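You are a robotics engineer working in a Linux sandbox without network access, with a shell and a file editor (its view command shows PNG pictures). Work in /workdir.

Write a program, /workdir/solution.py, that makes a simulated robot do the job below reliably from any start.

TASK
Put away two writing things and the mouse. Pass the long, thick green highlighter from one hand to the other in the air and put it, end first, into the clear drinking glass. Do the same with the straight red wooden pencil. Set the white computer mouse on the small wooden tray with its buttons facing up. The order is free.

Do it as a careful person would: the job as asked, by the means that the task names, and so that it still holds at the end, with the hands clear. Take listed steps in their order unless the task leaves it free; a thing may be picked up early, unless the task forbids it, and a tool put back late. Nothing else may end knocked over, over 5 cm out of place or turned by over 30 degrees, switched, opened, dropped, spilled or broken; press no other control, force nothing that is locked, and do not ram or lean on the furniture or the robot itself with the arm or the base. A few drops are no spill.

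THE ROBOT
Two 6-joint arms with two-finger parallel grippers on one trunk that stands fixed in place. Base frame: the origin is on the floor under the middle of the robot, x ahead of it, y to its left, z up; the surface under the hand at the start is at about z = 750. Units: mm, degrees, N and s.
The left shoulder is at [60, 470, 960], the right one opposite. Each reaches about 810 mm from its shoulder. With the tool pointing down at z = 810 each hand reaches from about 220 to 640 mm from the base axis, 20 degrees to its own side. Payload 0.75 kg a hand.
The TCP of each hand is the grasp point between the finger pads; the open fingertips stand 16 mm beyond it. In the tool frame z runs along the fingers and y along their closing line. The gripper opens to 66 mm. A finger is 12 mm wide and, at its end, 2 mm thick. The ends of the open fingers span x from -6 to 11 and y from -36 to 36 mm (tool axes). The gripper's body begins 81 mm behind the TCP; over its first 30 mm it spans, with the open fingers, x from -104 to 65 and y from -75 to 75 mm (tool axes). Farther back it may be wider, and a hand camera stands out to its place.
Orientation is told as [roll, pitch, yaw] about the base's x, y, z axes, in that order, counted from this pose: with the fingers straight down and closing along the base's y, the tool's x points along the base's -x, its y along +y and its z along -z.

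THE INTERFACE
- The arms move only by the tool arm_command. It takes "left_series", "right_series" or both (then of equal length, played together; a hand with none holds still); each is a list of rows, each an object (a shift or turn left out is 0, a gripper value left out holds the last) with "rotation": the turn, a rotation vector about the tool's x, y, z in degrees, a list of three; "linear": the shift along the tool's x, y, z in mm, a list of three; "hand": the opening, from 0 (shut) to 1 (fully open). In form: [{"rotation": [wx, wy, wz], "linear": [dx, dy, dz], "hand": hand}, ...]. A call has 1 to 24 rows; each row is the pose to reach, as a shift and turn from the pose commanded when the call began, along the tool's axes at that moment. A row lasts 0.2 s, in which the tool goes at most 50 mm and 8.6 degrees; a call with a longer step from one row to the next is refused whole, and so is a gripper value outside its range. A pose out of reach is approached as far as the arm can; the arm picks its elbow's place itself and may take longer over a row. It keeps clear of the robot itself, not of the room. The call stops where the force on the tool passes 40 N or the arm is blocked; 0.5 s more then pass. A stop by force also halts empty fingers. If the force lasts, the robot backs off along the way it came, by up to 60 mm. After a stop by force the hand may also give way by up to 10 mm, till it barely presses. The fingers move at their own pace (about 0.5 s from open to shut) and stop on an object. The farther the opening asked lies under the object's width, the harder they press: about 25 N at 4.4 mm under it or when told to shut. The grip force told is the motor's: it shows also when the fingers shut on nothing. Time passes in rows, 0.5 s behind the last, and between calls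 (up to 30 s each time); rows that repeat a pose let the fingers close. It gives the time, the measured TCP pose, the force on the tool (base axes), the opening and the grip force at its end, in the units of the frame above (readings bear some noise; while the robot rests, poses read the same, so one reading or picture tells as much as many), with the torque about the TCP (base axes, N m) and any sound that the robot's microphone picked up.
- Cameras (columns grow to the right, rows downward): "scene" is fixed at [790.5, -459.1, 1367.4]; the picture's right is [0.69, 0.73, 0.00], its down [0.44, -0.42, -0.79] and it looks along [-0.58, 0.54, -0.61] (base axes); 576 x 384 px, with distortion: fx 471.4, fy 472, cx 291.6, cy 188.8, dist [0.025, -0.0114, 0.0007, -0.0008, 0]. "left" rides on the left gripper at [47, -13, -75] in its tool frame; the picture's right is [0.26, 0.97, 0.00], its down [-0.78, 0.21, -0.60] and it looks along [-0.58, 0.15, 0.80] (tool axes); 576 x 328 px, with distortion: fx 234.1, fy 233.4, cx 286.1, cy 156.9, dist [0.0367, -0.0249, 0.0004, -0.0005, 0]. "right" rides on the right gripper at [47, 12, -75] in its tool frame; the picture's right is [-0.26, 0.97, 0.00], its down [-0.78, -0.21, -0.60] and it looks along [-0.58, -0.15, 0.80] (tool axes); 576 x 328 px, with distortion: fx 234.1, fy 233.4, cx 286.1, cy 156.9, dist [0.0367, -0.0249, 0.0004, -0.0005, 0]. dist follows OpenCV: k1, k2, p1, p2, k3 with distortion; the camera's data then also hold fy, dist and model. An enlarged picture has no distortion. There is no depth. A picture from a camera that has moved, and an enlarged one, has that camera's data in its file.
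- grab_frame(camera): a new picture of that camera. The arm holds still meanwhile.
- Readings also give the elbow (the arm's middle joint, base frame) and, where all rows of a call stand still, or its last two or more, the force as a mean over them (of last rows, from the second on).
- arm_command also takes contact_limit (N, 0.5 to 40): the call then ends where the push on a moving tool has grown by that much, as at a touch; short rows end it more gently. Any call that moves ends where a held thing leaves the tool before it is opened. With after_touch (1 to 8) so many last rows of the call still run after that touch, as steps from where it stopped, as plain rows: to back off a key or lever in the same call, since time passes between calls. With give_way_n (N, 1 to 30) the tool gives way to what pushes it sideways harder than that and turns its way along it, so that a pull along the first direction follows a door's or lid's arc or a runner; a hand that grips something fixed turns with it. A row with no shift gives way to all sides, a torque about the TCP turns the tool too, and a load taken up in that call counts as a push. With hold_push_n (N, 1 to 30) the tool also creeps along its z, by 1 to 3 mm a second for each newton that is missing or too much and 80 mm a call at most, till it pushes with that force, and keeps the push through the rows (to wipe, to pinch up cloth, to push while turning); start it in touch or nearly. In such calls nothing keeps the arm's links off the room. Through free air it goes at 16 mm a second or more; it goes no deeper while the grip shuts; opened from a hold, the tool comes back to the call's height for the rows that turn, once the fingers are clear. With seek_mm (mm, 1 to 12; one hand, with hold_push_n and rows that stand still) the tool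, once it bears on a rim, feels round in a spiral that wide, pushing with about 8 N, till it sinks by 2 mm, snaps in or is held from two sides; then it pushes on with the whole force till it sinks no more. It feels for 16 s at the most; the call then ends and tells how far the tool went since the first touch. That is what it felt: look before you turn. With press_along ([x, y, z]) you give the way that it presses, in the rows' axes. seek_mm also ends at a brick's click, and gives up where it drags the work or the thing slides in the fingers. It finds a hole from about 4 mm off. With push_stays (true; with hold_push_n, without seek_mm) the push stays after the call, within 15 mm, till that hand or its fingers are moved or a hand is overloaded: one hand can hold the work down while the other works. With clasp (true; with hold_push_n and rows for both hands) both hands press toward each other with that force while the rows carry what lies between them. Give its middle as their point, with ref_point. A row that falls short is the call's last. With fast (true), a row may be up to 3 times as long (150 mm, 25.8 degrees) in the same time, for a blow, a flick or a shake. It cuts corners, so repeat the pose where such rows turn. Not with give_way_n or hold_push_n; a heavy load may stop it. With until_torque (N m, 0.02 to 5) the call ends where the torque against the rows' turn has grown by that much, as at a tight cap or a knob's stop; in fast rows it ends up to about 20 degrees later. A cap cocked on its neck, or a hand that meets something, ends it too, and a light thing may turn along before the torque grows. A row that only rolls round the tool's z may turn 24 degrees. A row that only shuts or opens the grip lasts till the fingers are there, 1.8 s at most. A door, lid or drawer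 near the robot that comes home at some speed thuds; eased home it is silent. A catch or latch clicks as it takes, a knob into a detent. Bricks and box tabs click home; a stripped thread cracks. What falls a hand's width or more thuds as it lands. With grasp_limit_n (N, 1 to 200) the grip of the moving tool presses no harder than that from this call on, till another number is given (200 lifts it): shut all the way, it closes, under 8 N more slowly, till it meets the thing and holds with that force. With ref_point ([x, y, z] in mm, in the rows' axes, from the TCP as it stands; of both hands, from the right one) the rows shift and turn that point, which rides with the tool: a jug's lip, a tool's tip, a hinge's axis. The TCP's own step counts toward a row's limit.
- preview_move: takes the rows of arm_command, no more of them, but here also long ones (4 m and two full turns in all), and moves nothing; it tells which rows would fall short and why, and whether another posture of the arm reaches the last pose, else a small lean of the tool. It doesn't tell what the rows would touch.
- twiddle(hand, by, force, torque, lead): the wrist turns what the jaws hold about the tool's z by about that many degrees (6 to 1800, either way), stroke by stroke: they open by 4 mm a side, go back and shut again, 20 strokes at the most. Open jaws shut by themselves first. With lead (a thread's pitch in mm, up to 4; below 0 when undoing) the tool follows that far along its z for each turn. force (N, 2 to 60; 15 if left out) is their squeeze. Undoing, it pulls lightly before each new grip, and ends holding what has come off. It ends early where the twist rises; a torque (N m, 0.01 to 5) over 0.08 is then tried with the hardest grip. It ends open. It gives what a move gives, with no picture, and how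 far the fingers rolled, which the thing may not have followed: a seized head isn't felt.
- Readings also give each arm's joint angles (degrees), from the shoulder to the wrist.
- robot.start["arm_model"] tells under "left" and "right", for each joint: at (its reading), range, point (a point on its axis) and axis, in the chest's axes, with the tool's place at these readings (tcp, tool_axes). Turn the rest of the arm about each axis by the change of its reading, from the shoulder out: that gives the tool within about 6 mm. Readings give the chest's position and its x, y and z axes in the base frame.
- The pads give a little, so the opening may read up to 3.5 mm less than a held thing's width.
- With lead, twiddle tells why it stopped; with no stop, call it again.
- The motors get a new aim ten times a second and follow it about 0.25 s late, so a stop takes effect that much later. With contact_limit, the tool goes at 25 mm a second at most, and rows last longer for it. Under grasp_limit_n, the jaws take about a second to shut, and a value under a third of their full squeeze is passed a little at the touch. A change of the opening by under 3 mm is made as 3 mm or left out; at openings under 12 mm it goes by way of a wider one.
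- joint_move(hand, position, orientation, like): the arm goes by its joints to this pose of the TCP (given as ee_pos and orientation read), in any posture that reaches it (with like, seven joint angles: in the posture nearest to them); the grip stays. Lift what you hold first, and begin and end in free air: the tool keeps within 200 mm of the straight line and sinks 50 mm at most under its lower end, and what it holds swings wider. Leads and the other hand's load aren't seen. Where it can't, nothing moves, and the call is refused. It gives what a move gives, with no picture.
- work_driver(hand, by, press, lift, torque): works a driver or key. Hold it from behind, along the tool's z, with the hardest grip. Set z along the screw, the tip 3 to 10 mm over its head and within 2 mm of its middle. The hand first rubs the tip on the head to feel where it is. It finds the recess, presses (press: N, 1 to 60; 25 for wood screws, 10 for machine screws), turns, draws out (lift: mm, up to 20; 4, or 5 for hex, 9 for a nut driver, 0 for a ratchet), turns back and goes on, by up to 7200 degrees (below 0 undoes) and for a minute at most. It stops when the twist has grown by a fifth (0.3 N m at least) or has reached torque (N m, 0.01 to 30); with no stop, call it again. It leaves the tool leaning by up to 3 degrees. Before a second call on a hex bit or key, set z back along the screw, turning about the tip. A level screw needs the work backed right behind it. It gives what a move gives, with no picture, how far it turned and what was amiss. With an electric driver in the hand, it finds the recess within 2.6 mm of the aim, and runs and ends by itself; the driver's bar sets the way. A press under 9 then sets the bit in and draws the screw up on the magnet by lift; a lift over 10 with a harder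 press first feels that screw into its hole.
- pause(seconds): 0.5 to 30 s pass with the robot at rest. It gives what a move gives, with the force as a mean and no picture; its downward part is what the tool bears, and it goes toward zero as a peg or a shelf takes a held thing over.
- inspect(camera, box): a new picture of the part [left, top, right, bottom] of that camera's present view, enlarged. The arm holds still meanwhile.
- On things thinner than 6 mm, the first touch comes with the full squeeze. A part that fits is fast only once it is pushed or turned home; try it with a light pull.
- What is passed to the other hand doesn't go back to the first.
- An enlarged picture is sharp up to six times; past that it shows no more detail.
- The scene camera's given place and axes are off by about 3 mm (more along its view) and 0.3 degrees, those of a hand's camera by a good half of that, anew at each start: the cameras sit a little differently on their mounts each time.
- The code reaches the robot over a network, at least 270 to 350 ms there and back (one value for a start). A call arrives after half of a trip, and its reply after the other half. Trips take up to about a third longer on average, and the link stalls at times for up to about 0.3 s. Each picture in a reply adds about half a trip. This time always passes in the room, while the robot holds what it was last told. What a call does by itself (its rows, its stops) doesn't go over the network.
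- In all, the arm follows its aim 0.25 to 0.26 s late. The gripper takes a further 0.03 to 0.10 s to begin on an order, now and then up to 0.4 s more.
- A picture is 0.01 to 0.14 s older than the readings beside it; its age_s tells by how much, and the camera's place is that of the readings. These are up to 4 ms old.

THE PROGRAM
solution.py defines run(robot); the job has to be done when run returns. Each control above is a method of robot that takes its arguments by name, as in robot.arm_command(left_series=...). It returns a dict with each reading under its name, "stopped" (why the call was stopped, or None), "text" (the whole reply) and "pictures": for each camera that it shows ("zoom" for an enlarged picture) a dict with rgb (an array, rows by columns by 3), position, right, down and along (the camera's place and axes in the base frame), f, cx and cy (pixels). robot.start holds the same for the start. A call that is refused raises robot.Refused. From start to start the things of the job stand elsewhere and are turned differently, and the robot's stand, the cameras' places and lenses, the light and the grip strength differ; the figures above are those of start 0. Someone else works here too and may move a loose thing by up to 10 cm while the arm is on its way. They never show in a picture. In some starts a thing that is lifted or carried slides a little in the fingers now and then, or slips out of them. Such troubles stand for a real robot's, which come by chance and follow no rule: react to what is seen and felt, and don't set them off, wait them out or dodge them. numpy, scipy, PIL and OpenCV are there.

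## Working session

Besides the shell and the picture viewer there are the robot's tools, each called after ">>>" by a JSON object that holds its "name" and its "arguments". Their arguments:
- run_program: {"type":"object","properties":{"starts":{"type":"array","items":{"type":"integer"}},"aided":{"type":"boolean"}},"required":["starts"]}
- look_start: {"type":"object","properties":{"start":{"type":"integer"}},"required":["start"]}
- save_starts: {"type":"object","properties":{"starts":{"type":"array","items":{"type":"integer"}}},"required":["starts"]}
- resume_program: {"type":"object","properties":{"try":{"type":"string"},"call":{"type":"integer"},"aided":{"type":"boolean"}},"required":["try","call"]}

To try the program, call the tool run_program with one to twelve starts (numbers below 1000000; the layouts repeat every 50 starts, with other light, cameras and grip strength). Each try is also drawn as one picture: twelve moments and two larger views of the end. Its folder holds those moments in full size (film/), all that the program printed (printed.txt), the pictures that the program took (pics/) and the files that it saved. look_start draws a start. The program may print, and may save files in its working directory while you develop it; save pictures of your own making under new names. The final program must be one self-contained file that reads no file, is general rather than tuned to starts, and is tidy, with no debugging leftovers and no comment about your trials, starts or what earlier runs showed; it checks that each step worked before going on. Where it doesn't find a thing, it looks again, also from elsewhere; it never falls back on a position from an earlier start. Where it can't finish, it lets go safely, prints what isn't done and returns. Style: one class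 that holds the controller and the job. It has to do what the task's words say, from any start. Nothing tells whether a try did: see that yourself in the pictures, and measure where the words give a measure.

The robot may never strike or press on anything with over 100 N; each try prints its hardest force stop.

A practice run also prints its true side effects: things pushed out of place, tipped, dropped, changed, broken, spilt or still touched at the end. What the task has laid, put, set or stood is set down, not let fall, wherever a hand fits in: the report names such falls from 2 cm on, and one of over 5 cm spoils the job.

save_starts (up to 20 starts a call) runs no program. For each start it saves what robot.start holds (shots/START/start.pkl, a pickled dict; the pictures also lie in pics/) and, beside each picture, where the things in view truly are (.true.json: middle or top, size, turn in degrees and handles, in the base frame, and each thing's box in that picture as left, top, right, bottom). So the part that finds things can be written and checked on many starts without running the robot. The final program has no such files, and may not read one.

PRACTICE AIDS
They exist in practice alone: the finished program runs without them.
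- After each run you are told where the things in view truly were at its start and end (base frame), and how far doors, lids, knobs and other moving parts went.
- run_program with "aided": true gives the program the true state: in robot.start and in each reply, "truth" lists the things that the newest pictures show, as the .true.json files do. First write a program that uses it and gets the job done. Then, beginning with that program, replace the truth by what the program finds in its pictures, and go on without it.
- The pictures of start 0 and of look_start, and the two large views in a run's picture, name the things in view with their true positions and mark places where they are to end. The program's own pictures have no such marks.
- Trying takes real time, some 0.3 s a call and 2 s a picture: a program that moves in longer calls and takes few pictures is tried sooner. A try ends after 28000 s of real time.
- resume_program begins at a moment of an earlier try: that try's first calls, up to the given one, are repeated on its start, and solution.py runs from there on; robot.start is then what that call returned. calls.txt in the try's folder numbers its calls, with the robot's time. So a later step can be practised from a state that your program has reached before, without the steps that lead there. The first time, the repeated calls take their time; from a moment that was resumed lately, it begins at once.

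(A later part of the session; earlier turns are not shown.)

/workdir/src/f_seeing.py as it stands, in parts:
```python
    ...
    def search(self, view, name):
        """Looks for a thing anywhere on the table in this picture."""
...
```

```bash
cd /workdir; awk '/NOTE/{f=1} f{print}' runs/030_start317/dbg.txt | cut -c1-210 | head -130
```

```text
[64 139s] NOTE swing highlighter -42.432753175575435
[64 139s] DONE plan_meeting ['highlighter'] cpu 0
[66 150s] travel left [340.9  94.3 881.1] miss [-1.4 -0.2 -2.4] [ 0.3 -0.1  0.3] q [ 69  22 108 -58  49  16] w 15.8 F [5.9, -14.8, -5.5] cpu 0.1
[67 150s]   see left sur 3 high 0.01 REJ mous 1.00[ 1.  -1.   0.4]
[68 150s]   see scene sur 0 
[70 152s]   see left sur 2 high 0.21 REJ mous 1.00[ 0.1 -0.1  0.1]
[71 152s]   see scene sur 0 
[73 155s]   adopt highlighter scene False HOME [  1.3   0.  -19.3] sup 0.00 
[74 155s]   adopt highlighter left True HOME [  1.3   0.  -19.3] sup 0.79 (array([357.9,  80.5, 860.8]), [-0.49, 0.71, 0.5])
[74 155s]   !! verify [] the highlighter has shifted in the fingers
[74 155s]   !! hand_over ['highlighter'] the highlighter has shifted in the fingers
[74 155s] DONE recover ['highlighter'] cpu 0
[75 155s]   see scene sur 0 glas 0.95[-0.   0.1 -0. ]
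[75 155s] DONE find ['glass'] cpu 0
[75 155s] DONE plan_meeting ['highlighter'] cpu 3
[77 171s] travel left [420.7 193.  883.8] miss [ 2.2  0.7 -0.6] [-0.3  0.2 -0.1] q [  19   35   85   47   82 -101] w 15.8 F [-14.6, 6.3, 2.9] cpu 0.2
[78 171s]   see left sur 3 high 0.91[ 2.1 -0.   2. ] mous 0.98[ 0.  -1.1  0.6]
[78 171s]      held high [-11.5   0.   28.8] ang -49.8 ('map-truth', array([2.6, 5.8, 0.8]))
[79 171s]   see scene sur 1 high 1.00[-0.8 -1.5  0. ] mous 1.00[-0.1  0.1  0. ]
[79 171s]      held high [-12.6  -0.1  29.8] ang -49.0 ('map-truth', array([1.8, 4.3, 0.8]))
[83 188s] travel right [339.6  98.9 879.5] miss [ 0.   1.2 -1.6] [ 0.1 -0.1  0.4] q [  78   49   81 -107   55 -117] w 66.0 F [-4.4, -14.4, 5.5] cpu 0.2
[84 188s]   see right sur 6 high 1.00[-0.2  4.2  1.6] mous 0.96[-0.7  3.   1.2] tray 1.00[0.2 1.9 0.9]
[84 188s]      held high [-13.3  -0.2  28.6] ang -49.3 ('map-truth', array([2.2, 3. , 1.9]))
[85 188s]   see left sur 2 high 0.91[ 0.7 -0.2  0.6] mous 1.00[0.1 0.1 0.1]
[85 188s]      held high [-12.6  -0.4  29.1] ang -48.8 ('map-truth', array([1.2, 4.3, 1.9]))
[88 196s] slide right [371.2 113.1 873.7] miss [-0.3  0.5 -0.7] [0.  0.1 0.4] q [  74   53   74 -107   52 -120] w 66.0 F [0.6, -3.0, 3.9] cpu 0.0
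[89 196s]   see right sur 0 high 1.00[-0.4  0.4 -0.4] mous 0.97[-0.1  0.4 -0.2]
[89 196s]      held high [-12.9  -0.4  29.3] ang -49.3 ('map-truth', array([1.8, 2.7, 1.2]))
[90 196s]   see left sur 1 high 0.91[ 0.3 -0.1  0.1] mous 0.97[-0.1  0.1 -0.1]
[90 196s]      held high [-12.6  -0.4  29.4] ang -49.0 ('map-truth', array([1.1, 4. , 2.2]))
[92 202s] slide right [390.5 122.3 868.6] miss [-0.   0.2 -0.8] [ 0.4 -0.2  0.3] q [  73   56   68 -106   50 -123] w 66.0 F [2.8, 6.8, -8.8] cpu 0.0
[93 202s]   see right sur 2 high 1.00[-0.3  0.6 -0.5] mous 0.95[-0.1  0.9 -0.4]
[93 202s]      held high [-12.6  -0.4  29.7] ang -49.2 ('map-truth', array([1.6, 2.7, 1.5]))
[94 202s]   see left sur 1 high 0.89[ 0.1 -0.1 -0. ] mous 0.98[-0.1  0.1 -0.1]
[94 202s]      held high [-12.6  -0.4  29.7] ang -49.1 ('map-truth', array([1.1, 3.6, 1.7]))
[95 205s] slide right [390.4 122.  868. ] miss [-0.8 -0.1  0.4] [ 0.4 -0.2  0.4] q [  73   56   69 -106   50 -122] w 66.0 F [7.5, 21.3, -9.1] cpu 0.0
[97 209s] grip right 0 -> 14.8 21.9
[97 209s]   attach highlighter right [32.   0.  38.6] [0.71, -0.0, 0.7]
[98 211s] grip left 45 -> 44.9 0.0
[99 214s] slide left [451.1 225.2 918.6] miss [1.  1.3 0.3] [-0.1  0.1  0. ] q [ 14  35  78  45  90 -99] w 44.9 F [-1.0, 0.0, -8.4] cpu 0.0
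[100 214s]   see left sur 2 high 1.00[ 1.3 -0.9 -0.9] mous 0.92[-0.  -0.5  0.3] tray 1.00[ 0.2 -0.7  0.4]
[100 214s]      held high [33.7 -0.3 39.4] ang 44.8 ('map-truth', array([2. , 4.9, 1.4]))
[101 214s]   see right sur 1 high 1.00[-1.3 -0.1 -0.7] mous 1.00[-0.  -0.1  0.2]
[101 214s]      held high [32.4 -0.4 38.8] ang 44.7 ('map-truth', array([1.5, 3. , 0.9]))
[103 224s] travel left [ 300.2  470.  1080.1] miss [-1.1  0.9 -0.7] [-0.2  0.4 -0.3] q [ -1 -23 110   2  93  -3] w 44.9 F [12.4, 0.2, 4.1] cpu 0.1
[103 224s] DONE hand_over ['highlighter'] cpu 6
[106 236s] travel right [ 429.3 -154.   983.9] miss [-0.7 -1.   0.5] [ 0.2  0.3 -0.2] q [  31   35   56   24  102 -113] w 14.8 F [13.7, 10.2, -0.3] cpu 0.1
[107 237s] grip left 66.0 -> 65.8 0.1
[108 242s] travel left [ 359.2   25.7 1017.4] miss [-0.6 -0.7  0.8] [ 0.1  0.  -0.1] q [55 12 90  3 41 -6] w 65.8 F [-8.9, 12.4, -3.0] cpu 0.1
[109 242s]   see left sur 3 glas 0.77[ 1.7 -1.7 -0.4] high 0.98[ 3.3 -3.3 -2. ]
[109 242s]      held high [28.6 -0.2 40.3] ang 46.7 ('map-truth', array([ 3. ,  1.2, -1.3]))
[110 242s]   see scene sur 3 glas 0.96[ 0.8 -0.7 -0. ] high 0.99[0.3 0.4 0.7]
[110 242s]      held high [28.5 -0.2 39.6] ang 46.5 ('map-truth', array([ 3.3,  1.6, -0.6]))
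[111 242s]   see right sur 6 high 0.99[ 2.5 -0.   0.7] mous 0.94[ 0.3 -1.2 -0.4] tray 1.00[ 0.7 -1.2  0.1]
[111 242s]      held high [31.  -0.3 40.3] ang 46.6 ('map-truth', array([ 3.7,  0.3, -0.5]))
[113 249s] slide right [ 434.7 -157.6  965.3] miss [ 0.4  0.  -0.5] [ 0.  -0.  -0.1] q [  31   36   58   22   99 -115] w 14.8 F [-10.2, -6.6, -6.6] cpu 0.0
[114 249s]   see left sur 0 glas 0.73[ 0.5  0.3 -0.4] high 0.98[-0.2  0.3  0.5]
[114 249s]      held high [31.6 -0.2 40.4] ang 46.7 ('map-truth', array([ 4.7,  0.1, -1.9]))
[115 249s]   see scene sur 2 glas 0.97[-0.  -0.7 -0. ] high 0.97[-0.6  0.8  0.6]
[115 249s]      held high [30.7 -0.4 40.2] ang 46.5 ('map-truth', array([ 4.1,  0.9, -1.3]))
[116 249s]   see right sur 1 high 1.00[0.4 0.  0.2] mous 0.95[-0.3 -0.4 -0.2] tray 1.00[-0.2 -0.3 -0. ]
[116 249s]      held high [31.  -0.3 40.4] ang 46.6 ('map-truth', array([ 3.4,  1.1, -0.5]))
[118 257s] slide right [ 459.6 -172.4  882.4] miss [0.5 0.8 0.9] [ 0.1  0.1 -0.2] q [  28   42   62   21   90 -121] w 14.8 F [-12.2, -7.4, -5.3] cpu 0.0
[119 257s]   see left sur 0 glas 0.68[ 0.2  0.1 -0.1] high 0.80[-0.7 -0.1 -0.4]
[119 257s]      held high [31.  -0.2 39.7] ang 47.0 ('map-truth', array([ 3.6,  0.2, -0.5]))
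[120 257s]   see scene sur 2 glas 1.00[-0.1 -0.2 -0. ] high 0.94[-1.   0.9  0.3]
[120 257s]      held high [29.7 -0.3 39.9] ang 47.1 ('map-truth', array([ 2.5,  1.1, -1.2]))
[121 257s]   see right sur 5 glas 0.93[-0.9 -0.5  1.1] high 0.99[ 0.4 -0.1  1.3] mous 0.86[-0.8 -0.6  0.7] tray 0.76[-0.8 -0.5  0.9]
[121 257s]      held high [30.1 -0.4 41.3] ang 47.3 ('map-truth', array([ 3.4,  1.1, -1. ]))
[122 261s] slide right [ 463.1 -174.7  871.3] miss [-0.1 -0.8 -1.1] [-0.2  0.  -0.1] q [  28   43   63   21   88 -122] w 14.8 F [-1.2, -0.2, 7.2] cpu 0.0
[123 263s] grip right 31 -> 30.8 0.0
[124 266s] slide right [ 482.9 -186.6  918.5] miss [ 0.7 -0.9 -1.8] [0.1 0.1 0.1] q [  26   44   52   20   98 -121] w 30.8 F [-22.8, -10.8, -3.8] cpu 0.0
[125 266s]   see left sur 0 glas 0.48 REJ
[125 266s]   adopt highlighter left True HOME [ 488.5 -183.4  818.8] sup 0.00 (array([ 466.2, -177.5,  816.6]), [0.4, -0.24, -0.88])
[125 266s] DONE check_home ['highlighter', 'left'] cpu 2
[125 266s] DONE insert ['highlighter'] cpu 4
[126 266s]   see scene sur 0 glas 0.98[-0.  -0.3 -0. ] high 0.67[ 0.  -0.2 -0.2] tray 1.00[-0.  0.  0.]
[126 266s] DONE find ['glass'] cpu 0
[127 266s]   see scene sur 0 penc 1.00[-0.  -0.3  0. ]
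[127 266s] DONE find ['pencil'] cpu 0
[127 266s] DONE plan_grasp ['pencil'] cpu 0
[130 281s] travel right [ 300.2 -470.  1080.1] miss [-2.4 -0.9 -2. ] [0.2 0.5 0.3] q [ -1 -23 109   1  95   3] w 30.8 F [8.7, -1.2, 0.5] cpu 0.1
[131 286s] travel left [282.7 280.  811. ] miss [-0.4  0.6  0.4] [ 0.  -0.3  0.1] q [ 40   9 134   2  37 -47] w 65.8 F [1.1, -2.8, 7.7] cpu 0.1
[132 286s]   see left sur 5 mous 1.00[ 0.4  1.5 -1.2] penc 1.00[ 1.   0.8 -0.7] tray 1.00[ 0.2  1.6 -0.9]
[133 288s] grip left 22 -> 21.9 0.0
[135 292s] slide left [282.6 280.9 788. ] miss [-0.2  0.3  0.2] [-0.1  0.1 -0.1] q [ 40  13 134   2  32 -47] w 21.9 F [-2.4, 4.0, 5.5] cpu 0.0
[136 292s]   see left sur 0 penc 1.00[ 0.3  0.4 -0.2]
[139 297s] slide left [283.  281.3 771. ] miss [0.7 0.1 0.4] [ 0.1 -0.  -0.9] q [ 40  16 134   2  29 -47] w 21.9 F [5.3, -3.7, -1.9] cpu 0.0
[140 297s]   see left sur 0 penc 0.98[ 0.3  0.1 -0.1]
[141 300s] slide left [283.1 281.5 763.5] miss [ 0.4 -0.3  2.6] [-0.3 -0.3  0.4] q [ 40  17 135   2  27 -48] w 21.9 F [0.1, 0.6, 15.2] cpu 0.0
[143 303s] grip left 0 -> 6.0 21.9
[143 303s]   attach pencil left [-20.8   0.   12.4] [-1.0, -0.0, 0.01]
[145 306s]   see left sur 0 penc 1.00[-1.8  0.1 -0.3]
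[145 306s]      held penc [-22.7   0.1  12.1] ang 179.1 ('map-truth', array([0.5, 2.6, 1.1]))
[145 306s] DONE pick ['pencil', 'left'] cpu 1
[145 306s] DONE plan_meeting ['pencil'] cpu 0
[146 308s] grip right 66.0 -> 65.8 0.1
[148 314s] travel left [338.7 119.9 883.3] miss [ 0.  -3.2  1.9] [ 0.2 -0.6 -0.2] q [ 68  18 114 -60  46  19] w 5.6 F [-3.2, 9.0, 4.1] cpu 0.1
[149 314s]   see left sur 1 mous 0.82[ 0.3 -0.7  0.1] penc 1.00[0.4 0.1 0.3]
[149 314s]      held penc [-22.3   0.2  12.4] ang 178.1 ('map-truth', array([0.4, 2.5, 0.2]))
[150 314s]   see scene sur 0 tray 1.00[ 0. -0. -0.]
[152 326s] travel right [377.8 -10.2 906.8] miss [-0.3  0.5 -1.1] [-0.2 -0.3 -0.4] q [ 37  45  69  63  78 127] w 65.8 F [-15.7, -12.4, 2.4] cpu 0.1
[153 326s]   see right sur 1 mous 0.95[0.5 0.2 0.1] penc 1.00[-1.  -1.4 -1. ] tray 1.00[0.3 0.6 0. ]
[153 326s]      held penc [-23.8   0.1  10.9] ang 179.1 ('map-truth', array([-0.5,  0.2,  1.8]))
[154 326s]   see left sur 2 mous 0.82[ 0.3 -0.1 -0. ] penc 1.00[ 1.3 -0.3  0.3]
[154 326s]      held penc [-22.5  -0.2  11.2] ang 179.6 ('map-truth', array([-0.7,  1.5,  0.8]))
[156 332s] slide right [357.7   9.8 892. ] miss [ 0.4  0.4 -0.2] [-0.2 -0.  -0.1] q [ 40  45  72  65  73 127] w 65.8 F [-13.9, -10.6, 2.0] cpu 0.0
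[157 332s]   see right sur 1 mous 0.77[-0.4 -0.3  0.1] penc 0.95[-0.7 -0.  -0.3] tray 1.00[-0.3 -0.3  0.1]
[157 332s]      held penc [-23.   -0.2  11.5] ang 179.3 ('map-truth', array([-0.4, -0.1,  1. ]))
[158 332s]   see left sur 1 mous 0.76[ 0.  -0.1  0. ] penc 1.00[ 0.5 -0.   0.2]
[158 332s]      held penc [-22.5  -0.2  11.7] ang 179.5 ('map-truth', array([-0.4,  0.8,  1.2]))
[160 337s] slide right [347.3  24.8 880.2] miss [ 0.1  1.2 -0.3] [-0.   0.4  0.1] q [ 42  46  72  67  71 126] w 65.8 F [10.7, 10.2, -2.6] cpu 0.0
[161 337s]   see right sur 1 mous 1.00[ 0.  -0.4  0. ] penc 0.98[-0.5 -0.4 -0.6] tray 1.00[ 0.  -0.4 -0. ]
[161 337s]      held penc [-23.3  -0.2  11.8] ang 179.5 ('map-truth', array([-0. , -0.8,  1.4]))
[162 337s]   see left sur 1 mous 0.79[ 0.1 -0.   0. ] penc 1.00[0.6 0.1 0.2]
[162 337s]      held penc [-22.6  -0.1  12. ] ang 179.8 ('map-truth', array([-0.2,  0.3,  0.8]))
[163 341s] slide right [347.3  24.2 879.9] miss [ 0.4 -1.3 -0.2] [-0.  -0.1  0.2] q [ 42  46  72  66  71 126] w 65.8 F [13.0, 13.9, -7.2] cpu 0.0
[165 344s] grip right 0 -> 6.3 22.4
[165 344s]   attach pencil right [45.9  0.  49. ] [-0.71, 0.0, -0.7]
[166 346s] grip left 45 -> 44.5 0.0
[167 349s] slide left [300.3 113.7 924.2] miss [-1.4  0.6 -1.7] [ 0.1  0.3 -0. ] q [ 74  12 115 -55  53  16] w 44.5 F [6.2, -13.0, -6.0] cpu 0.0
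[168 349s]   see left sur 2 mous 0.86[-0.2 -0.3  0.8] penc 1.00[ 0.8 -0.2  0.9] tray 1.00[-0.1 -0.4  0.9]
[168 349s]      held penc [46.6  0.1 49.7] ang -134.8 ('map-truth', array([ 1.2,  0.6, -0.1]))
[169 349s]   see right sur 4 mous 1.00[-0.1 -0.  -0.2] penc 1.00[ 0.1 -1.9  0.1]
[169 349s]      held penc [46.7 -1.9 49.8] ang -134.7 ('map-truth', array([-0.4,  0.6,  1.4]))
[171 358s] travel left [ 300.2  470.  1080.1] miss [ 0.5 -0.5  1.1] [ 0.1 -0.3  0.1] q [ -1 -23 109   2  93  -4] w 44.5 F [2.1, -0.7, -9.0] cpu 0.1
[171 358s] DONE hand_over ['pencil'] cpu 3
[171 358s] NOTE swing pencil 40
[173 368s] travel right [ 529.7 -234.8 1022.8] miss [-0.8 -0.7  0.5] [ 0.1  0.4 -0.2] q [ 46  42  54 -62 103 106] w 5.6 F [17.9, 20.2, 1.5] cpu 0.1
[174 370s] grip left 66.0 -> 65.6 0.0
```

```bash
cd /workdir; for s in 317 314 319; do echo "=== $s"; awk '/NOTE swing pencil/{f=1} f{print}' runs/030_start$s/dbg.txt | cut -c1-210 | head -36; done
```

```text
=== 317
[171 358s] NOTE swing pencil 40
[173 368s] travel right [ 529.7 -234.8 1022.8] miss [-0.8 -0.7  0.5] [ 0.1  0.4 -0.2] q [ 46  42  54 -62 103 106] w 5.6 F [17.9, 20.2, 1.5] cpu 0.1
[174 370s] grip left 66.0 -> 65.6 0.0
[176 377s] travel left [ 281.1  -45.3 1017.3] miss [-1.1 -1.   1. ] [ 0.2  0.2 -0.1] q [ 74  22  75 -26  57  49] w 65.6 F [-5.2, 16.8, -2.9] cpu 0.1
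[177 377s]   see left sur 6 glas 0.55 REJ high 0.95[ 2.4 -0.1  1. ] mous 1.00[ 2.7 -0.1 -0.3] penc 0.11 REJ
[178 377s]   see scene sur 0 
[179 377s]   see right sur 10 penc 0.94[-4.2  1.9 12.2]
[179 377s]      held penc [59.9  0.3 24.8] ang -166.2 ('map-truth', array([-5.5, 17. ,  0.7]))
[181 380s]   see left sur 1 glas 0.65[-0.8 -1.   0.9] high 0.95[0.  0.  0.5] mous 1.00[0.1 0.2 0.1] penc 0.10 REJ
[182 380s]   see scene sur 0 
[183 380s]   see right sur 1 penc 1.00[-1.   0.3  2. ]
[183 380s]      held penc [58.9  0.6 26.8] ang -164.0 ('map-truth', array([-4. , 14.9,  0.5]))
[184 385s] slide right [ 525.  -227.9 1003.9] miss [-1.  -0.1 -0.9] [ 0.1  0.4 -0.4] q [ 45  40  55 -52  99 105] w 5.6 F [10.5, 10.7, -1.1] cpu 0.0
[185 385s]   see left sur 10 glas 0.64[ 0.2 -0.2  0.1] high 0.95[ 0.1 -0.1  0.5] mous 1.00[0.2 0.1 0.1] penc 0.93[-12.2  -9.8  12. ]
[185 385s]      held penc [49.2 -0.9 43.8] ang -144.5 ('map-truth', array([ 5. , -2.9,  1.6]))
[186 385s]   see scene sur 0 
[187 385s]   see right sur 0 penc 1.00[ 0.4 -0.1 -0.9]
[187 385s]      held penc [49.6 -1.  42.9] ang -144.3 ('map-truth', array([ 3.7, -2.2,  2.4]))
[189 392s] slide right [ 512.3 -206.1  920.9] miss [ 0.7 -0.5  0.7] [-0.1  0.1  0.1] q [ 42  40  62 -33  87 110] w 5.6 F [8.1, 6.2, -4.8] cpu 0.0
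[190 392s]   see left sur 4 glas 0.56 REJ high 0.95[0.1 0.  0.3] mous 1.00[0.1 0.1 0.1] penc 0.71[-6.  -5.   7.6]
[190 392s]      held penc [42.1 -1.4 50.9] ang -134.9 ('map-truth', array([-1.1,  1.9,  1.8]))
[191 392s]   see scene sur 0 
[192 392s]   see right sur 5 glas 1.00[ 2.4 -0.2 -1.2] penc 0.75[-1.7  0.8  2. ]
[192 392s]      held penc [40.4 -0.6 52.9] ang -132.7 ('map-truth', array([0.3, 0.4, 1.3]))
[193 396s] slide right [ 509.3 -201.1  910.6] miss [ 0.8 -1.5  2.2] [-0.   0.1  0.2] q [ 39  39  62 -22  84 106] w 5.6 F [10.7, 8.9, -2.1] cpu 0.0
[194 398s] grip right 24 -> 23.6 0.1
[195 401s] slide right [ 498.4 -183.9  963.1] miss [-0.7  2.2  4.5] [-0.4  0.3  0. ] q [ 41  38  53 -21  94 104] w 23.6 F [-2.8, -3.4, -8.3] cpu 0.0
[196 401s]   see left sur 0 glas 0.42 REJ high 0.95[0.  0.  0.3] mous 1.00[0.  0.1 0.2]
[196 401s]   adopt pencil left False HOME [ 502.1 -184.1  835.2] sup 0.00 
[198 410s] travel left [ 300.2  470.  1080.1] miss [-1.7  0.1  3.2] [ 0.  -0.4  0. ] q [ -1 -23 109   2  93  -4] w 65.6 F [-9.4, -1.3, -9.2] cpu 0.1
[200 416s] travel right [ 300.2 -470.  1080.1] miss [-1.3  0.7 -0.6] [0.  0.1 0.1] q [  0 -23 109   1  95   3] w 23.6 F [11.3, 1.5, 4.8] cpu 0.1
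[201 416s]   see scene sur 0 glas 0.88[0.2 1.3 0. ] high 0.69[-0.  0.  0.] tray 1.00[-0. -0.  0.]
[201 416s]   adopt pencil scene False HOME [ 502.3 -182.8  835.2] sup 0.00 
[202 423s] travel right [ 412.5 -242.9  986.9] miss [1.5 3.2 2.3] [-0.2 -0.7 -0. ] q [32  5 98  2 65  1] w 23.6 F [-10.9, -7.5, -5.3] cpu 0.0
[203 423s]   see right sur 4 glas 0.83[ 1.5 -0.4  0.3] high 0.96[ 0.6  2.3 -1. ] mous 1.00[0.7 0.1 0.7] tray 1.00[ 0.6 -0.2  0.6]
[203 423s]   adopt pencil right False HOME [ 501.6 -183.7  835.2] sup 0.00 
=== 314
[160 321s] NOTE swing pencil 40
[164 337s] travel right [ 440.2 -131.  1021.1] miss [ 1.6 -1.2 -2.6] [-0.1  0.4 -0.3] q [  21   34   70   64   93 -103] w 6.3 F [-16.2, -5.7, -1.0] cpu 0.2
[165 339s] grip left 66.0 -> 65.9 0.1
[167 345s] travel left [ 370.2   25.7 1017.5] miss [ 0.6 -1.8 -0.3] [-0.   0.3  0.2] q [57 15 87 -5 42 -2] w 65.9 F [-8.1, 15.5, -3.7] cpu 0.1
[168 345s]   see left sur 6 glas 0.52 REJ high 0.71[-1.2  0.5 -0.4] penc 0.93[ 4.  -1.  -5.6] tray 1.00[-1.1  0.7  0. ]
[168 345s]      held penc [58.5 -0.3 17.5] ang 10.6 ('map-truth', array([ 18.8, -33. ,   0.9]))
[169 345s]   see scene sur 0 glas 1.00[-0.  -0.1 -0. ] high 0.97[-0.  -0.1 -0. ] penc 0.00 REJ tray 0.99[-0. -0.  0.]
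[170 345s]   see right sur 0 penc 0.08 REJ
[172 351s] slide right [ 443.8 -137.4  999.8] miss [-1.1 -0.2 -2.2] [-0.1  0.5  0.4] q [  22   34   70   58   91 -104] w 6.3 F [1.7, 1.4, -7.2] cpu 0.0
[173 351s]   see left sur 1 glas 0.46 REJ high 0.72[ 0.  -0.1 -0.1] penc 0.93[ 5.1 -0.1 -1.9] tray 1.00[ 0.1 -0.1 -0.1]
[173 351s]      held penc [57.2 -0.1 22.7] ang 15.6 ('map-truth', array([ 16.1, -28.7,   2.8]))
[174 351s]   see scene sur 7 glas 1.00[-0.  -0.1 -0. ] high 0.89[-0. -0. -0.] penc 0.18 REJ tray 0.99[-0. -0.  0.]
[175 351s]   see right sur 4 penc 0.32 REJ
[177 359s] slide right [ 458.3 -162.6  917.3] miss [ 0.  -0.2 -1.7] [-0.1  0.3  0.3] q [  19   40   74   54   86 -113] w 6.3 F [-0.5, -0.8, -8.8] cpu 0.0
[178 359s]   see left sur 1 glas 0.51 REJ high 0.70[ 0. -0.  0.] penc 1.00[-0.9  0.2 -1.7]
[178 359s]      held penc [55.5 -0.1 22. ] ang 17.2 ('map-truth', array([ 16.6, -28.8,   6.7]))
[179 359s]   see scene sur 4 glas 1.00[ 0.1  0.1 -0. ] high 0.87[ 0. -0. -0.] penc 0.22 REJ tray 1.00[ 0. -0.  0.]
[180 359s]   see right sur 10 mous 0.92[-1.1  0.1 -0.4] penc 0.73[-10.3   0.6  12.7]
[180 359s]      held penc [45.2  0.5 34.7] ang 24.0 ('map-truth', array([  8. , -14.4,   7.4]))
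[181 364s] slide right [ 464.8 -172.8  902.7] miss [-1.2  1.5 -0.1] [-0.2  0.1 -0.1] q [  20   39   75   46   82 -111] w 6.3 F [19.2, 6.7, -3.0] cpu 0.0
[182 365s] grip right 24 -> 24.4 0.1
[183 368s] slide right [ 484.4 -206.6  939.3] miss [ 1.8 -1.1  2.6] [ 0.2  0.3 -0.2] q [  16   37   68   44   90 -109] w 24.4 F [-3.6, 0.7, -7.4] cpu 0.0
[184 368s]   see left sur 5 glas 0.59 REJ high 0.18 REJ
[184 368s]   adopt pencil left False HOME [ 516.3 -181.   835.2] sup 0.00 
[186 376s] travel left [ 300.1  469.9 1080. ] miss [ 1.1 -0.6  1.1] [ 0.2 -0.5  0.2] q [  3 -22 108  -7  93   0] w 65.9 F [-10.3, -0.7, -9.7] cpu 0.1
[188 385s] travel right [ 299.9 -470.1 1080. ] miss [-1.1 -1.2 -0.1] [0.  0.4 0.2] q [  0 -22 108   0  95   3] w 24.4 F [10.0, 0.5, 5.0] cpu 0.1
[189 385s]   see scene sur 3 glas 0.98[ 0.3 -3.8 -0. ] high 0.02 REJ tray 1.00[ 0. -0.  0.]
[189 385s]   adopt pencil scene False HOME [ 516.6 -184.8  835.2] sup 0.00 
[190 391s] travel right [ 425.4 -243.6  986.3] miss [ 2.   0.7 -1.8] [-0.2 -0.3 -0. ] q [32  8 96  1 64  1] w 24.4 F [-11.5, -9.6, -2.4] cpu 0.0
[191 391s]   see right sur 2 glas 0.78[ 1.6 -0.2  0.5] high 0.09 REJ mous 0.93[ 0.5 -0.5  1. ] tray 1.00[ 0.5 -0.4  0.8]
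[191 391s]   adopt pencil right False HOME [ 515.6 -185.1  835.2] sup 0.00 
[192 397s] travel right [ 470.2 -271.3  986.3] miss [-0.2  0.7 -0.6] [ 0.1 -0.   0. ] q [ 22  14  86  10  72 -46] w 24.4 F [-15.3, -5.2, -4.9] cpu 0.0
[193 397s]   see right sur 1 glas 0.93[0.4 0.5 0.1] high 0.04 REJ tray 1.00[-0.3  0.9  0.1]
[193 397s]   adopt pencil right False HOME [ 515.8 -185.7  835.2] sup 0.00 
[195 404s] travel right [ 402.9 -195.8  986.3] miss [-0.1 -0.3  0.2] [-0.2 -0.1 -0.1] q [43 11 91 -9 70 50] w 24.4 F [9.5, 7.0, 0.0] cpu 0.1
[196 404s]   see right sur 1 glas 0.84[-0.4 -0.1  0.3] high 0.13 REJ
=== 319
[171 339s] NOTE swing pencil -40
[173 349s] travel right [ 553.5 -292.5 1022.4] miss [ 1.7 -0.7 -0.1] [ 0.4 -0.3  0.1] q [ 13  36  45  20  98 -10] w 5.3 F [-23.5, -5.2, -5.8] cpu 0.3
[174 351s] grip left 66.0 -> 66.1 0.0
[176 358s] travel left [449.5 -78.7 958.2] miss [-1.   0.1 -2.9] [ 0.1  0.3 -0.1] q [53 45 47  3 52  0] w 66.1 F [-16.0, 22.8, -4.0] cpu 0.1
[177 358s]   see left sur 1 glas 0.71[ 0.3  0.5 -0.1] high 1.00[-0.1  1.  -0.1] penc 0.15 REJ tray 1.00[-0.   0.8  0.3]
[178 358s]   see scene sur 0 tray 0.98[0. 0. 0.]
[179 358s]   see right sur 20 glas 0.55 REJ high 0.32 REJ penc 0.82[19.9 -2.  -2.8]
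[179 358s]      held penc [28.3 -2.6 63.3] ang -107.8 ('map-truth', array([ 13.4,   7.1, -13.8]))
[180 364s] slide right [ 555.1 -284.7 1005.6] miss [ 1.3  0.2 -0.8] [0.4 0.1 0.2] q [ 12  27  66  26  76 -16] w 5.3 F [24.2, 5.1, 3.4] cpu 0.0
[181 364s]   see left sur 0 glas 0.75[-0.2 -0.   0.1] high 1.00[-0.1  0.  -0. ] penc 0.05 REJ tray 1.00[-0.1 -0.1  0. ]
[182 364s]   see scene sur 0 tray 1.00[0. 0. 0.]
[183 364s]   see right sur 3 glas 0.75[ 0.9 -0.7 -0.2] penc 1.00[ 6.5 -0.1 -2.4]
[183 364s]      held penc [34.9 -2.7 60.9] ang -115.2 ('map-truth', array([10.5,  4.9, -8.9]))
[184 369s] slide right [ 538.9 -261.4  923.4] miss [-0.6  0.2 -0.2] [ 0.   0.  -0.3] q [ 14  24  89  35  52 -27] w 5.3 F [18.5, 4.2, -1.6] cpu 0.0
[185 369s]   see left sur 9 glas 0.54 REJ high 1.00[-0.1  0.  -0. ] penc 1.00[ -3.7 -16.2  -4.5] tray 1.00[-0.1 -0.   0. ]
[185 369s]      held penc [46.9 -1.6 48.6] ang -134.9 ('map-truth', array([-1.3, -4.4, -1. ]))
[186 369s]   see scene sur 0 glas 1.00[0.2 0.1 0. ] tray 1.00[0. 0. 0.]
[187 369s]   see right sur 13 glas 0.91[ 0.3  0.3 -0.8] high 0.77[-1.2  2.4 -1.9] penc 1.00[-0.9  1.  -0.6]
[187 369s]      held penc [46.  -0.6 48. ] ang -134.9 ('map-truth', array([-1.1, -4.1, -0.3]))
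[188 375s] slide right [ 530.2 -260.9  908.9] miss [-1.9 -0.   0.2] [-0.2  0.1  0. ] q [ 14  18 110  72  28 -65] w 5.3 F [17.4, 2.5, -5.6] cpu 0.0
[189 377s] grip right 24 -> 24.3 0.0
[190 380s] slide right [ 501.4 -292.8  945. ] miss [-1.6  0.4 -1.3] [-0.2  0.3  0.1] q [ 10   9 115  65  32 -60] w 24.3 F [15.0, 4.7, -4.8] cpu 0.0
[191 380s]   see left sur 11 glas 0.79[-0.4  5.   0.2] high 0.45 REJ tray 1.00[-0.   0.2 -0.1]
[191 380s]   adopt pencil left False HOME [ 558.6 -216.8  835.3] sup 0.00 
[193 389s] travel left [ 300.1  470.  1080. ] miss [ 0.2 -0.4  1. ] [ 0.2 -0.3  0.3] q [ -1 -23 109   3  95   1] w 66.1 F [2.7, -1.4, -6.4] cpu 0.1
[195 395s] travel right [ 299.9 -470.  1080. ] miss [-0.7 -0.7  2.2] [ 0.3 -0.2  0. ] q [  1 -22 108   0  94   4] w 24.3 F [2.1, -1.5, -7.4] cpu 0.1
[196 395s]   see scene sur 1 glas 0.99[0.7 0.2 0. ] high 0.02 REJ tray 1.00[-0. -0. -0.]
[196 395s]   adopt pencil scene False HOME [ 559.3 -216.6  835.3] sup 0.00 
[197 401s] travel right [ 463.2 -269.1  986.6] miss [1.6 0.5 2. ] [-0.4 -0.3 -0.3] q [27 11 90  1 65  1] w 24.3 F [-13.1, -6.4, -3.3] cpu 0.0
[198 401s]   see right sur 6 glas 1.00[ 1.  -0.1  0.7] high 0.30 REJ mous 1.00[ 1.9 -0.8  1. ]
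[198 401s]   adopt pencil right False HOME [ 559.3 -215.9  835.3] sup 0.00 
[199 406s] travel right [ 506.3 -299.7  986.6] miss [-0.1  0.1 -0. ] [-0.1  0.1 -0.2] q [ 18  18  80   9  73 -44] w 24.3 F [-17.0, -4.6, -4.3] cpu 0.0
[200 406s]   see right sur 5 glas 1.00[ 1.   0.1 -0.4] high 0.18 REJ mous 1.00[-0.9  0.6 -0.5]
[200 406s]   adopt pencil right False HOME [ 559.1 -217.6  835.3] sup 0.00 
[202 414s] travel right [ 445.8 -219.6  986.6] miss [-0.2  0.1 -0.7] [-0.1 -0.1  0. ] q [37 15 86 -9 70 50] w 24.3 F [15.1, 11.6, 1.1] cpu 0.1
[203 414s]   see right sur 2 glas 0.85[ 0.9  1.1 -0.4] high 0.66[-0.4 -0.  -0.4] tray 1.00[-0.1  0.2 -0.2]
```

```bash
cd /workdir; cat > dev/slips.py <<'E'
import re,glob,numpy as np
for f in sorted(glob.glob('runs/0*_start*/dbg.txt')):
    if f.startswith('runs/030'): continue
    ref={}
    for l in open(f):
        m=re.search(r'attach (\w+) (\w+) \[(.*?)\] \[(.*?)\]',l)
        if m:
            p=np.array(m[3].split(),float); a=np.array(m[4].split(','),float); ref[m[1][:4]]=[m[2],p,np.degrees(np.arctan2(a[2],a[0])),0,0]; continue
        m=re.search(r'held (\w+) \[(.*?)\] ang (\S+)',l)
        if m and m[1] in ref:
            r=ref[m[1]]; p=np.array(m[2].split(),float); d=(float(m[3])-r[2]+180)%360-180; s=np.linalg.norm(p-r[1])
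            if abs(d)>max(8,r[3]*1.3) or s>max(10,r[4]*1.3):
                print(f[5:-8],l[:12],m[1],r[0],'from',r[1],'to',p,'dang %.0f'%d); r[3]=abs(d); r[4]=s
        if 'has left' in l and '!! send' in l or 'shifted' in l and '!! verify' in l: print(f[5:-8],l.strip()[:110])
E
python3 dev/slips.py | tail -70; ls -d runs/0*_start* | wc -l
```

```text
013_start13 [59 105s]    mous left from [-1.6  0.  15.7] to [ 0.6 -1.  10.5] dang 13
013_start17 [275 539s]   penc left from [-17.9   0.   12.4] to [-17.   -0.9  27.1] dang 1
014_start13 [125 214s]   !! send ['left'] the highlighter has left the left hand
014_start14 [67 114s]   !! send ['right'] the mouse has left the right hand
017_start10 [67 134s]   !! send ['right'] the mouse has left the right hand
017_start10 [114 216s]   mous right from [ 2.6  0.  17.9] to [11.4 -0.5 13.1] dang -7
018_start21 [93 186s]   !! send ['right'] the mouse has left the right hand
018_start25 [91 194s]   !! send ['right'] the mouse has left the right hand
019_start28 [62 130s]   !! send ['left'] the highlighter has left the left hand
019_start3 [65 134s]   !! send ['left'] the highlighter has left the left hand
019_start3 [194 387s]   penc left from [-18.6   0.   13.2] to [-18.2   0.5  17.1] dang -8
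020_start56 [366 820s]   !! send ['right'] the highlighter has left the right hand
021_start55 [63 126s]   !! send ['right'] the mouse has left the right hand
022_start110 [68 132s]   !! send ['right'] the mouse has left the right hand
022_start110 [130 242s]   !! send ['left'] the highlighter has left the left hand
022_start112 [61 124s]   !! send ['right'] the mouse has left the right hand
022_start126 [64 136s]   !! send ['right'] the mouse has left the right hand
026_start116 [61 123s]   !! send ['right'] the mouse has left the right hand
026_start116 [122 249s]   !! send ['right'] the mouse has left the right hand
026_start126 [64 131s]   !! send ['right'] the mouse has left the right hand
026_start154 [183 335s]   !! send ['right'] the mouse has left the right hand
026_start154 [247 439s]   !! send ['right'] the mouse has left the right hand
026_start168 [59 119s]   !! send ['right'] the mouse has left the right hand
026_start171 [107 208s]   !! send ['right'] the mouse has left the right hand
027_start210 [63 123s]   !! send ['right'] the mouse has left the right hand
027_start210 [91 176s]   !! send ['right'] the mouse has left the right hand
028_start154 [62 137s]   !! send ['right'] the mouse has left the right hand
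029_start301 [63 134s]   !! send ['left'] the mouse has left the left hand
138
```

```bash
cd /workdir; cat runs/028_start171/printed.txt; grep -n -B14 -A8 '!! verify' runs/028_start171/dbg.txt | cut -c1-200 | head -60; echo; grep -c . runs/0{2,1}*_start*/printed.txt | awk -F: '$2>1' | head -50
```

```text
the highlighter is not where it was expected
the highlighter is not where it was expected
the highlighter is not where it was expected
the highlighter is not where it was expected
the highlighter is not where it was expected
the highlighter is not where it was expected
the highlighter is not where it was expected
All three things are put away.
90-[91 189s]   see left sur 0 high 0.96[-0.4  0.3 -0. ] penc 1.00[ 0.  -0.1 -0. ]
91-[92 192s] slide left [375.2 202.4 763.5] miss [ 1.4 -1.9  4.1] [-0.2 -0.8  0.2] q [ 40  32 105   0  44 -46] w 31.9 F [-14.4, 11.0, 14.2] cpu 0.0
92-[94 195s] grip left 0 -> 15.8 26.0
93-[94 195s]   attach highlighter left [-19.9   0.    9.7] [1.0, 0.0, -0.01]
94-[96 198s]   see left sur 1 high 0.97[-1.  -0.1  0.3] penc 1.00[-0.2  0.  -0.2] tray 1.00[-0.2  0.  -0.4]
95-[96 198s]      held high [-20.9  -0.1  10.1] ang -0.5 
96-[96 198s] DONE pick ['highlighter', 'left'] cpu 1
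97-[96 198s] DONE plan_meeting ['highlighter'] cpu 0
98-[97 200s] grip right 66.0 -> 65.9 0.1
99-[98 205s] travel left [372.3  42.  881.9] miss [-0.7 -2.5 -0.9] [ 0.1 -0.3 -0.1] q [ 68  32  91 -56  53  10] w 15.3 F [-5.8, 15.3, 2.9] cpu 0.1
100-[99 205s]   see left sur 5 glas 0.37 REJ high 0.10 REJ
101-[100 205s]   see scene sur 2 glas 1.00[-0.   0.1 -0. ] high 0.00 REJ mous 1.00[ 0.   0.2 -0.1] penc 1.00[-0. -0.  0.] tray 1.00[-0.   0.1  0. ]
102-[102 208s]   see left sur 3 glas 0.40 REJ high 0.32 REJ
103-[103 208s]   see scene sur 1 glas 1.00[-0.  0. -0.] high 0.00 REJ mous 1.00[-0.   0.1 -0.1] penc 1.00[-0. -0.  0.] tray 1.00[-0.   0.1 -0. ]
104:[104 211s]   !! verify [] the highlighter is not where it was expected
105-[104 211s]   !! hand_over ['highlighter'] the highlighter is not where it was expected
106-[104 211s] DONE recover ['highlighter'] cpu 0
107-[105 211s]   see scene sur 0 glas 1.00[-0.  -0.2 -0. ] high 0.00 REJ mous 1.00[-0.  -0.1 -0. ] tray 1.00[ 0.  -0.1  0. ]
108-[105 211s] DONE find ['glass'] cpu 1
109-[105 211s] DONE plan_meeting ['highlighter'] cpu 0
110-[106 214s] travel left [372.3  42.  881.9] miss [ 0.7  1.9 -0.4] [0.1 0.4 0.3] q [ 68  32  91 -56  54  10] w 15.3 F [5.9, -17.1, -5.6] cpu 0.0
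111-[107 214s]   see left sur 4 glas 0.22 REJ high 0.36 REJ
112-[108 214s]   see scene sur 1 glas 1.00[ 0.   0.1 -0. ] high 0.00 REJ mous 1.00[-0.   0.1 -0. ] penc 1.00[-0.  0.  0.] tray 1.00[-0.  0.  0.]
113-[110 217s]   see left sur 3 glas 0.38 REJ high 0.26 REJ
114-[111 217s]   see scene sur 0 glas 1.00[ 0.  0. -0.] high 0.00 REJ mous 1.00[-0.  0. -0.] penc 1.00[-0. -0.  0.] tray 1.00[-0.  0.  0.]
115:[112 220s]   !! verify [] the highlighter is not where it was expected
116-[112 220s]   !! hand_over ['highlighter'] the highlighter is not where it was expected
117-[112 220s] DONE recover ['highlighter'] cpu 0
118-[113 220s]   see scene sur 0 glas 1.00[-0.  -0.1 -0. ] high 0.01 REJ mous 1.00[-0. -0.  0.] tray 1.00[ 0. -0.  0.]
119-[113 220s] DONE find ['glass'] cpu 1
120-[113 220s] DONE plan_meeting ['highlighter'] cpu 0
121-[114 223s] travel left [372.3  42.  881.9] miss [ 1.2 -1.  -1. ] [ 0.1 -0.5 -0.1] q [ 68  32  91 -57  53  10] w 15.3 F [-6.3, 13.7, 1.2] cpu 0.0
122-[115 223s]   see left sur 2 glas 0.34 REJ high 0.29 REJ
123-[116 223s]   see scene sur 2 glas 1.00[ 0.   0.1 -0. ] high 0.09 REJ mous 1.00[-0.  0. -0.] penc 1.00[-0.  0.  0.] tray 1.00[-0.  0. -0.]
124-[118 226s]   see left sur 2 glas 0.33 REJ high 0.30 REJ
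125-[119 226s]   see scene sur 1 glas 1.00[ 0.  0. -0.] high 0.00 REJ mous 1.00[-0.  0. -0.] penc 1.00[-0. -0.  0.] tray 1.00[-0.  0. -0.]
126:[120 229s]   !! verify [] the highlighter is not where it was expected
127-[120 229s]   !! hand_over ['highlighter'] the highlighter is not where it was expected
128-[120 229s] DONE recover ['highlighter'] cpu 0
129-[121 229s]   see scene sur 0 glas 1.00[-0.  -0.1 -0. ] high 0.00 REJ mous 1.00[-0. -0.  0.] tray 1.00[ 0. -0.  0.]
130-[121 229s] DONE find ['glass'] cpu 1
131-[121 229s] DONE plan_meeting ['highlighter'] cpu 0
132-[122 232s] travel left [372.3  42.  881.9] miss [-0.4  1.5 -1.5] [ 0.3 -0.   0.1] q [ 68  31  92 -56  53  10] w 15.3 F [7.5, -15.2, -7.5] cpu 0.0
133-[123 232s]   see left sur 3 glas 0.27 REJ high 0.17 REJ
134-[124 232s]   see scene sur 0 glas 1.00[ 0.   0.1 -0. ] high 0.00 REJ mous 1.00[-0.  0. -0.] penc 1.00[-0.  0.  0.] tray 1.00[-0.  0.  0.]
135-[126 236s]   see left sur 2 glas 0.32 REJ high 0.29 REJ
136-[127 236s]   see scene sur 1 glas 1.00[ 0.  0. -0.] high 0.00 REJ mous 1.00[-0.  0. -0.] penc 1.00[-0. -0.  0.] tray 1.00[-0.  0. -0.]
137:[128 238s]   !! verify [] the highlighter is not where it was expected
138-[128 238s]   !! hand_over ['highlighter'] the highlighter is not where it was expected
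139-[128 238s] DONE recover ['highlighter'] cpu 0
140-[129 238s]   see scene sur 1 glas 1.00[-0.  -0.1 -0. ] high 0.34 REJ mous 1.00[-0. -0.  0.] tray 1.00[ 0. -0.  0.]
141-[129 238s] DONE find ['glass'] cpu 1
142-[129 238s] DONE plan_meeting ['highlighter'] cpu 0
143-[130 242s] travel left [372.3  42.  881.9] miss [-0.1 -0.8 -0.8] [0.2 0.2 0.2] q [ 68  32  91 -56  54  10] w 15.3 F [-4.6, 17.3, 0.1] cpu 0.0
144-[131 242s]   see left sur 1 glas 0.35 REJ high 0.29 REJ
145-[132 242s]   see scene sur 1 glas 1.00[ 0.   0.1 -0. ] high 0.14 REJ mous 1.00[-0.  0. -0.] penc 1.00[-0.  0.  0.] tray 1.00[-0.  0. -0.]
146-[134 245s]   see left sur 3 glas 0.36 REJ high 0.17 REJ
147-[135 245s]   see scene sur 2 glas 1.00[ 0.  0. -0.] high 0.38 REJ mous 1.00[-0.  0. -0.] penc 1.00[-0.  0.  0.] tray 1.00[-0.  0. -0.]
148:[136 248s]   !! verify [] the highlighter is not where it was expected
149-[136 248s]   !! hand_over ['highlighter'] the highlighter is not where it was expected

runs/020_start50/printed.txt:4
runs/020_start54/printed.txt:3
runs/020_start56/printed.txt:9
runs/020_start59/printed.txt:4
runs/020_start63/printed.txt:11
runs/020_start74/printed.txt:6
runs/020_start76/printed.txt:19
runs/020_start79/printed.txt:3
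runs/021_start53/printed.txt:2
runs/021_start55/printed.txt:2
runs/021_start68/printed.txt:2
runs/021_start69/printed.txt:2
runs/021_start70/printed.txt:2
runs/022_start107/printed.txt:2
runs/022_start108/printed.txt:2
runs/022_start110/printed.txt:3
runs/022_start111/printed.txt:2
runs/022_start112/printed.txt:2
runs/022_start115/printed.txt:16
runs/022_start117/printed.txt:2
runs/022_start124/printed.txt:2
runs/022_start126/printed.txt:3
runs/026_start115/printed.txt:15
runs/026_start116/printed.txt:6
runs/026_start126/printed.txt:4
runs/026_start154/printed.txt:15
runs/026_start157/printed.txt:3
runs/026_start168/printed.txt:4
runs/026_start171/printed.txt:5
runs/026_start216/printed.txt:15
runs/027_start115/printed.txt:3
runs/027_start154/printed.txt:3
runs/027_start170/printed.txt:2
runs/027_start171/printed.txt:3
runs/027_start203/printed.txt:3
runs/027_start210/printed.txt:5
runs/027_start216/printed.txt:3
runs/027_start224/printed.txt:4
runs/028_start154/printed.txt:3
runs/028_start157/printed.txt:2
runs/028_start170/printed.txt:8
runs/028_start171/printed.txt:8
runs/028_start177/printed.txt:2
runs/028_start210/printed.txt:6
runs/028_start228/printed.txt:2
runs/029_start171/printed.txt:2
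runs/029_start210/printed.txt:2
runs/029_start301/printed.txt:3
runs/011_start1/printed.txt:9
runs/011_start6/printed.txt:2
```

```bash
cd /workdir; cat runs/0{19,2}*_start*/printed.txt | sort | uniq -c | sort -rn | head -30; for s in 322 325 326; do echo "=== $s"; grep NOTE runs/030_start$s/dbg.txt; cat runs/030_start$s/printed.txt | head -8; done
```

```text
     51 All three things are put away.
     41 the mouse is not seen at the tray
     30 the mouse has left the right hand
     19 the highlighter is not where it was expected
     18 the mouse can't be grasped where it lies
     15 the tray is nowhere to be seen
     15 the pencil has left the right hand
     13 the highlighter is nowhere to be seen
     13 done {'mouse'}
     12 the right hand has no clear way
     12 the highlighter has left the right hand
      9 the pencil is nowhere to be seen
      8 the highlighter has left the left hand
      7 the glass is not where it was expected
      6 the pencil is not where it was expected
      6 the pencil is not seen at the glass
      6 the highlighter can't be put into the glass the way it is held
      5 the pencil can't be grasped where it lies
      4 the right hand can't get there in a straight line
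      3 done {'highlighter'}
      3 done set()
      2 the right hand missed the mouse
      2 the left arm fell short of its aim: stopped in row 5 (left hand): the force on the tool passed its limit at 40 N (the readings are from after the stop); the commanded pose is now the measured one
      2 the left arm fell short of its aim: stopped in row 4 (left hand): the force on the tool passed its limit at 40 N (the readings are from after the stop); the commanded pose is now the measured one
      2 done {'pencil', 'highlighter'}
      2 done {'highlighter', 'pencil'}
      1 the pencil has left the left hand
      1 the mouse has left the left hand
      1 done {'pencil'}
      1 Not done: pencil
=== 322
[68 144s] NOTE swing highlighter -44.7890090476808
[175 354s] NOTE swing pencil 40
the highlighter has shifted in the fingers
the glass is not where it was expected
the glass is nowhere to be seen
the glass is nowhere to be seen
the glass is nowhere to be seen
the glass is nowhere to be seen
the glass is nowhere to be seen
the glass is nowhere to be seen
=== 325
[170 345s] NOTE swing pencil 40
the highlighter has shifted in the fingers
the pencil is not seen at the glass
the pencil is not where it was expected
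All three things are put away.
=== 326
[114 230s] NOTE swing highlighter 40
the highlighter has left the left hand
the glass is not where it was expected
the glass is not where it was expected
the glass is nowhere to be seen
the glass is nowhere to be seen
the glass is nowhere to be seen
the glass is nowhere to be seen
the glass is nowhere to be seen
```

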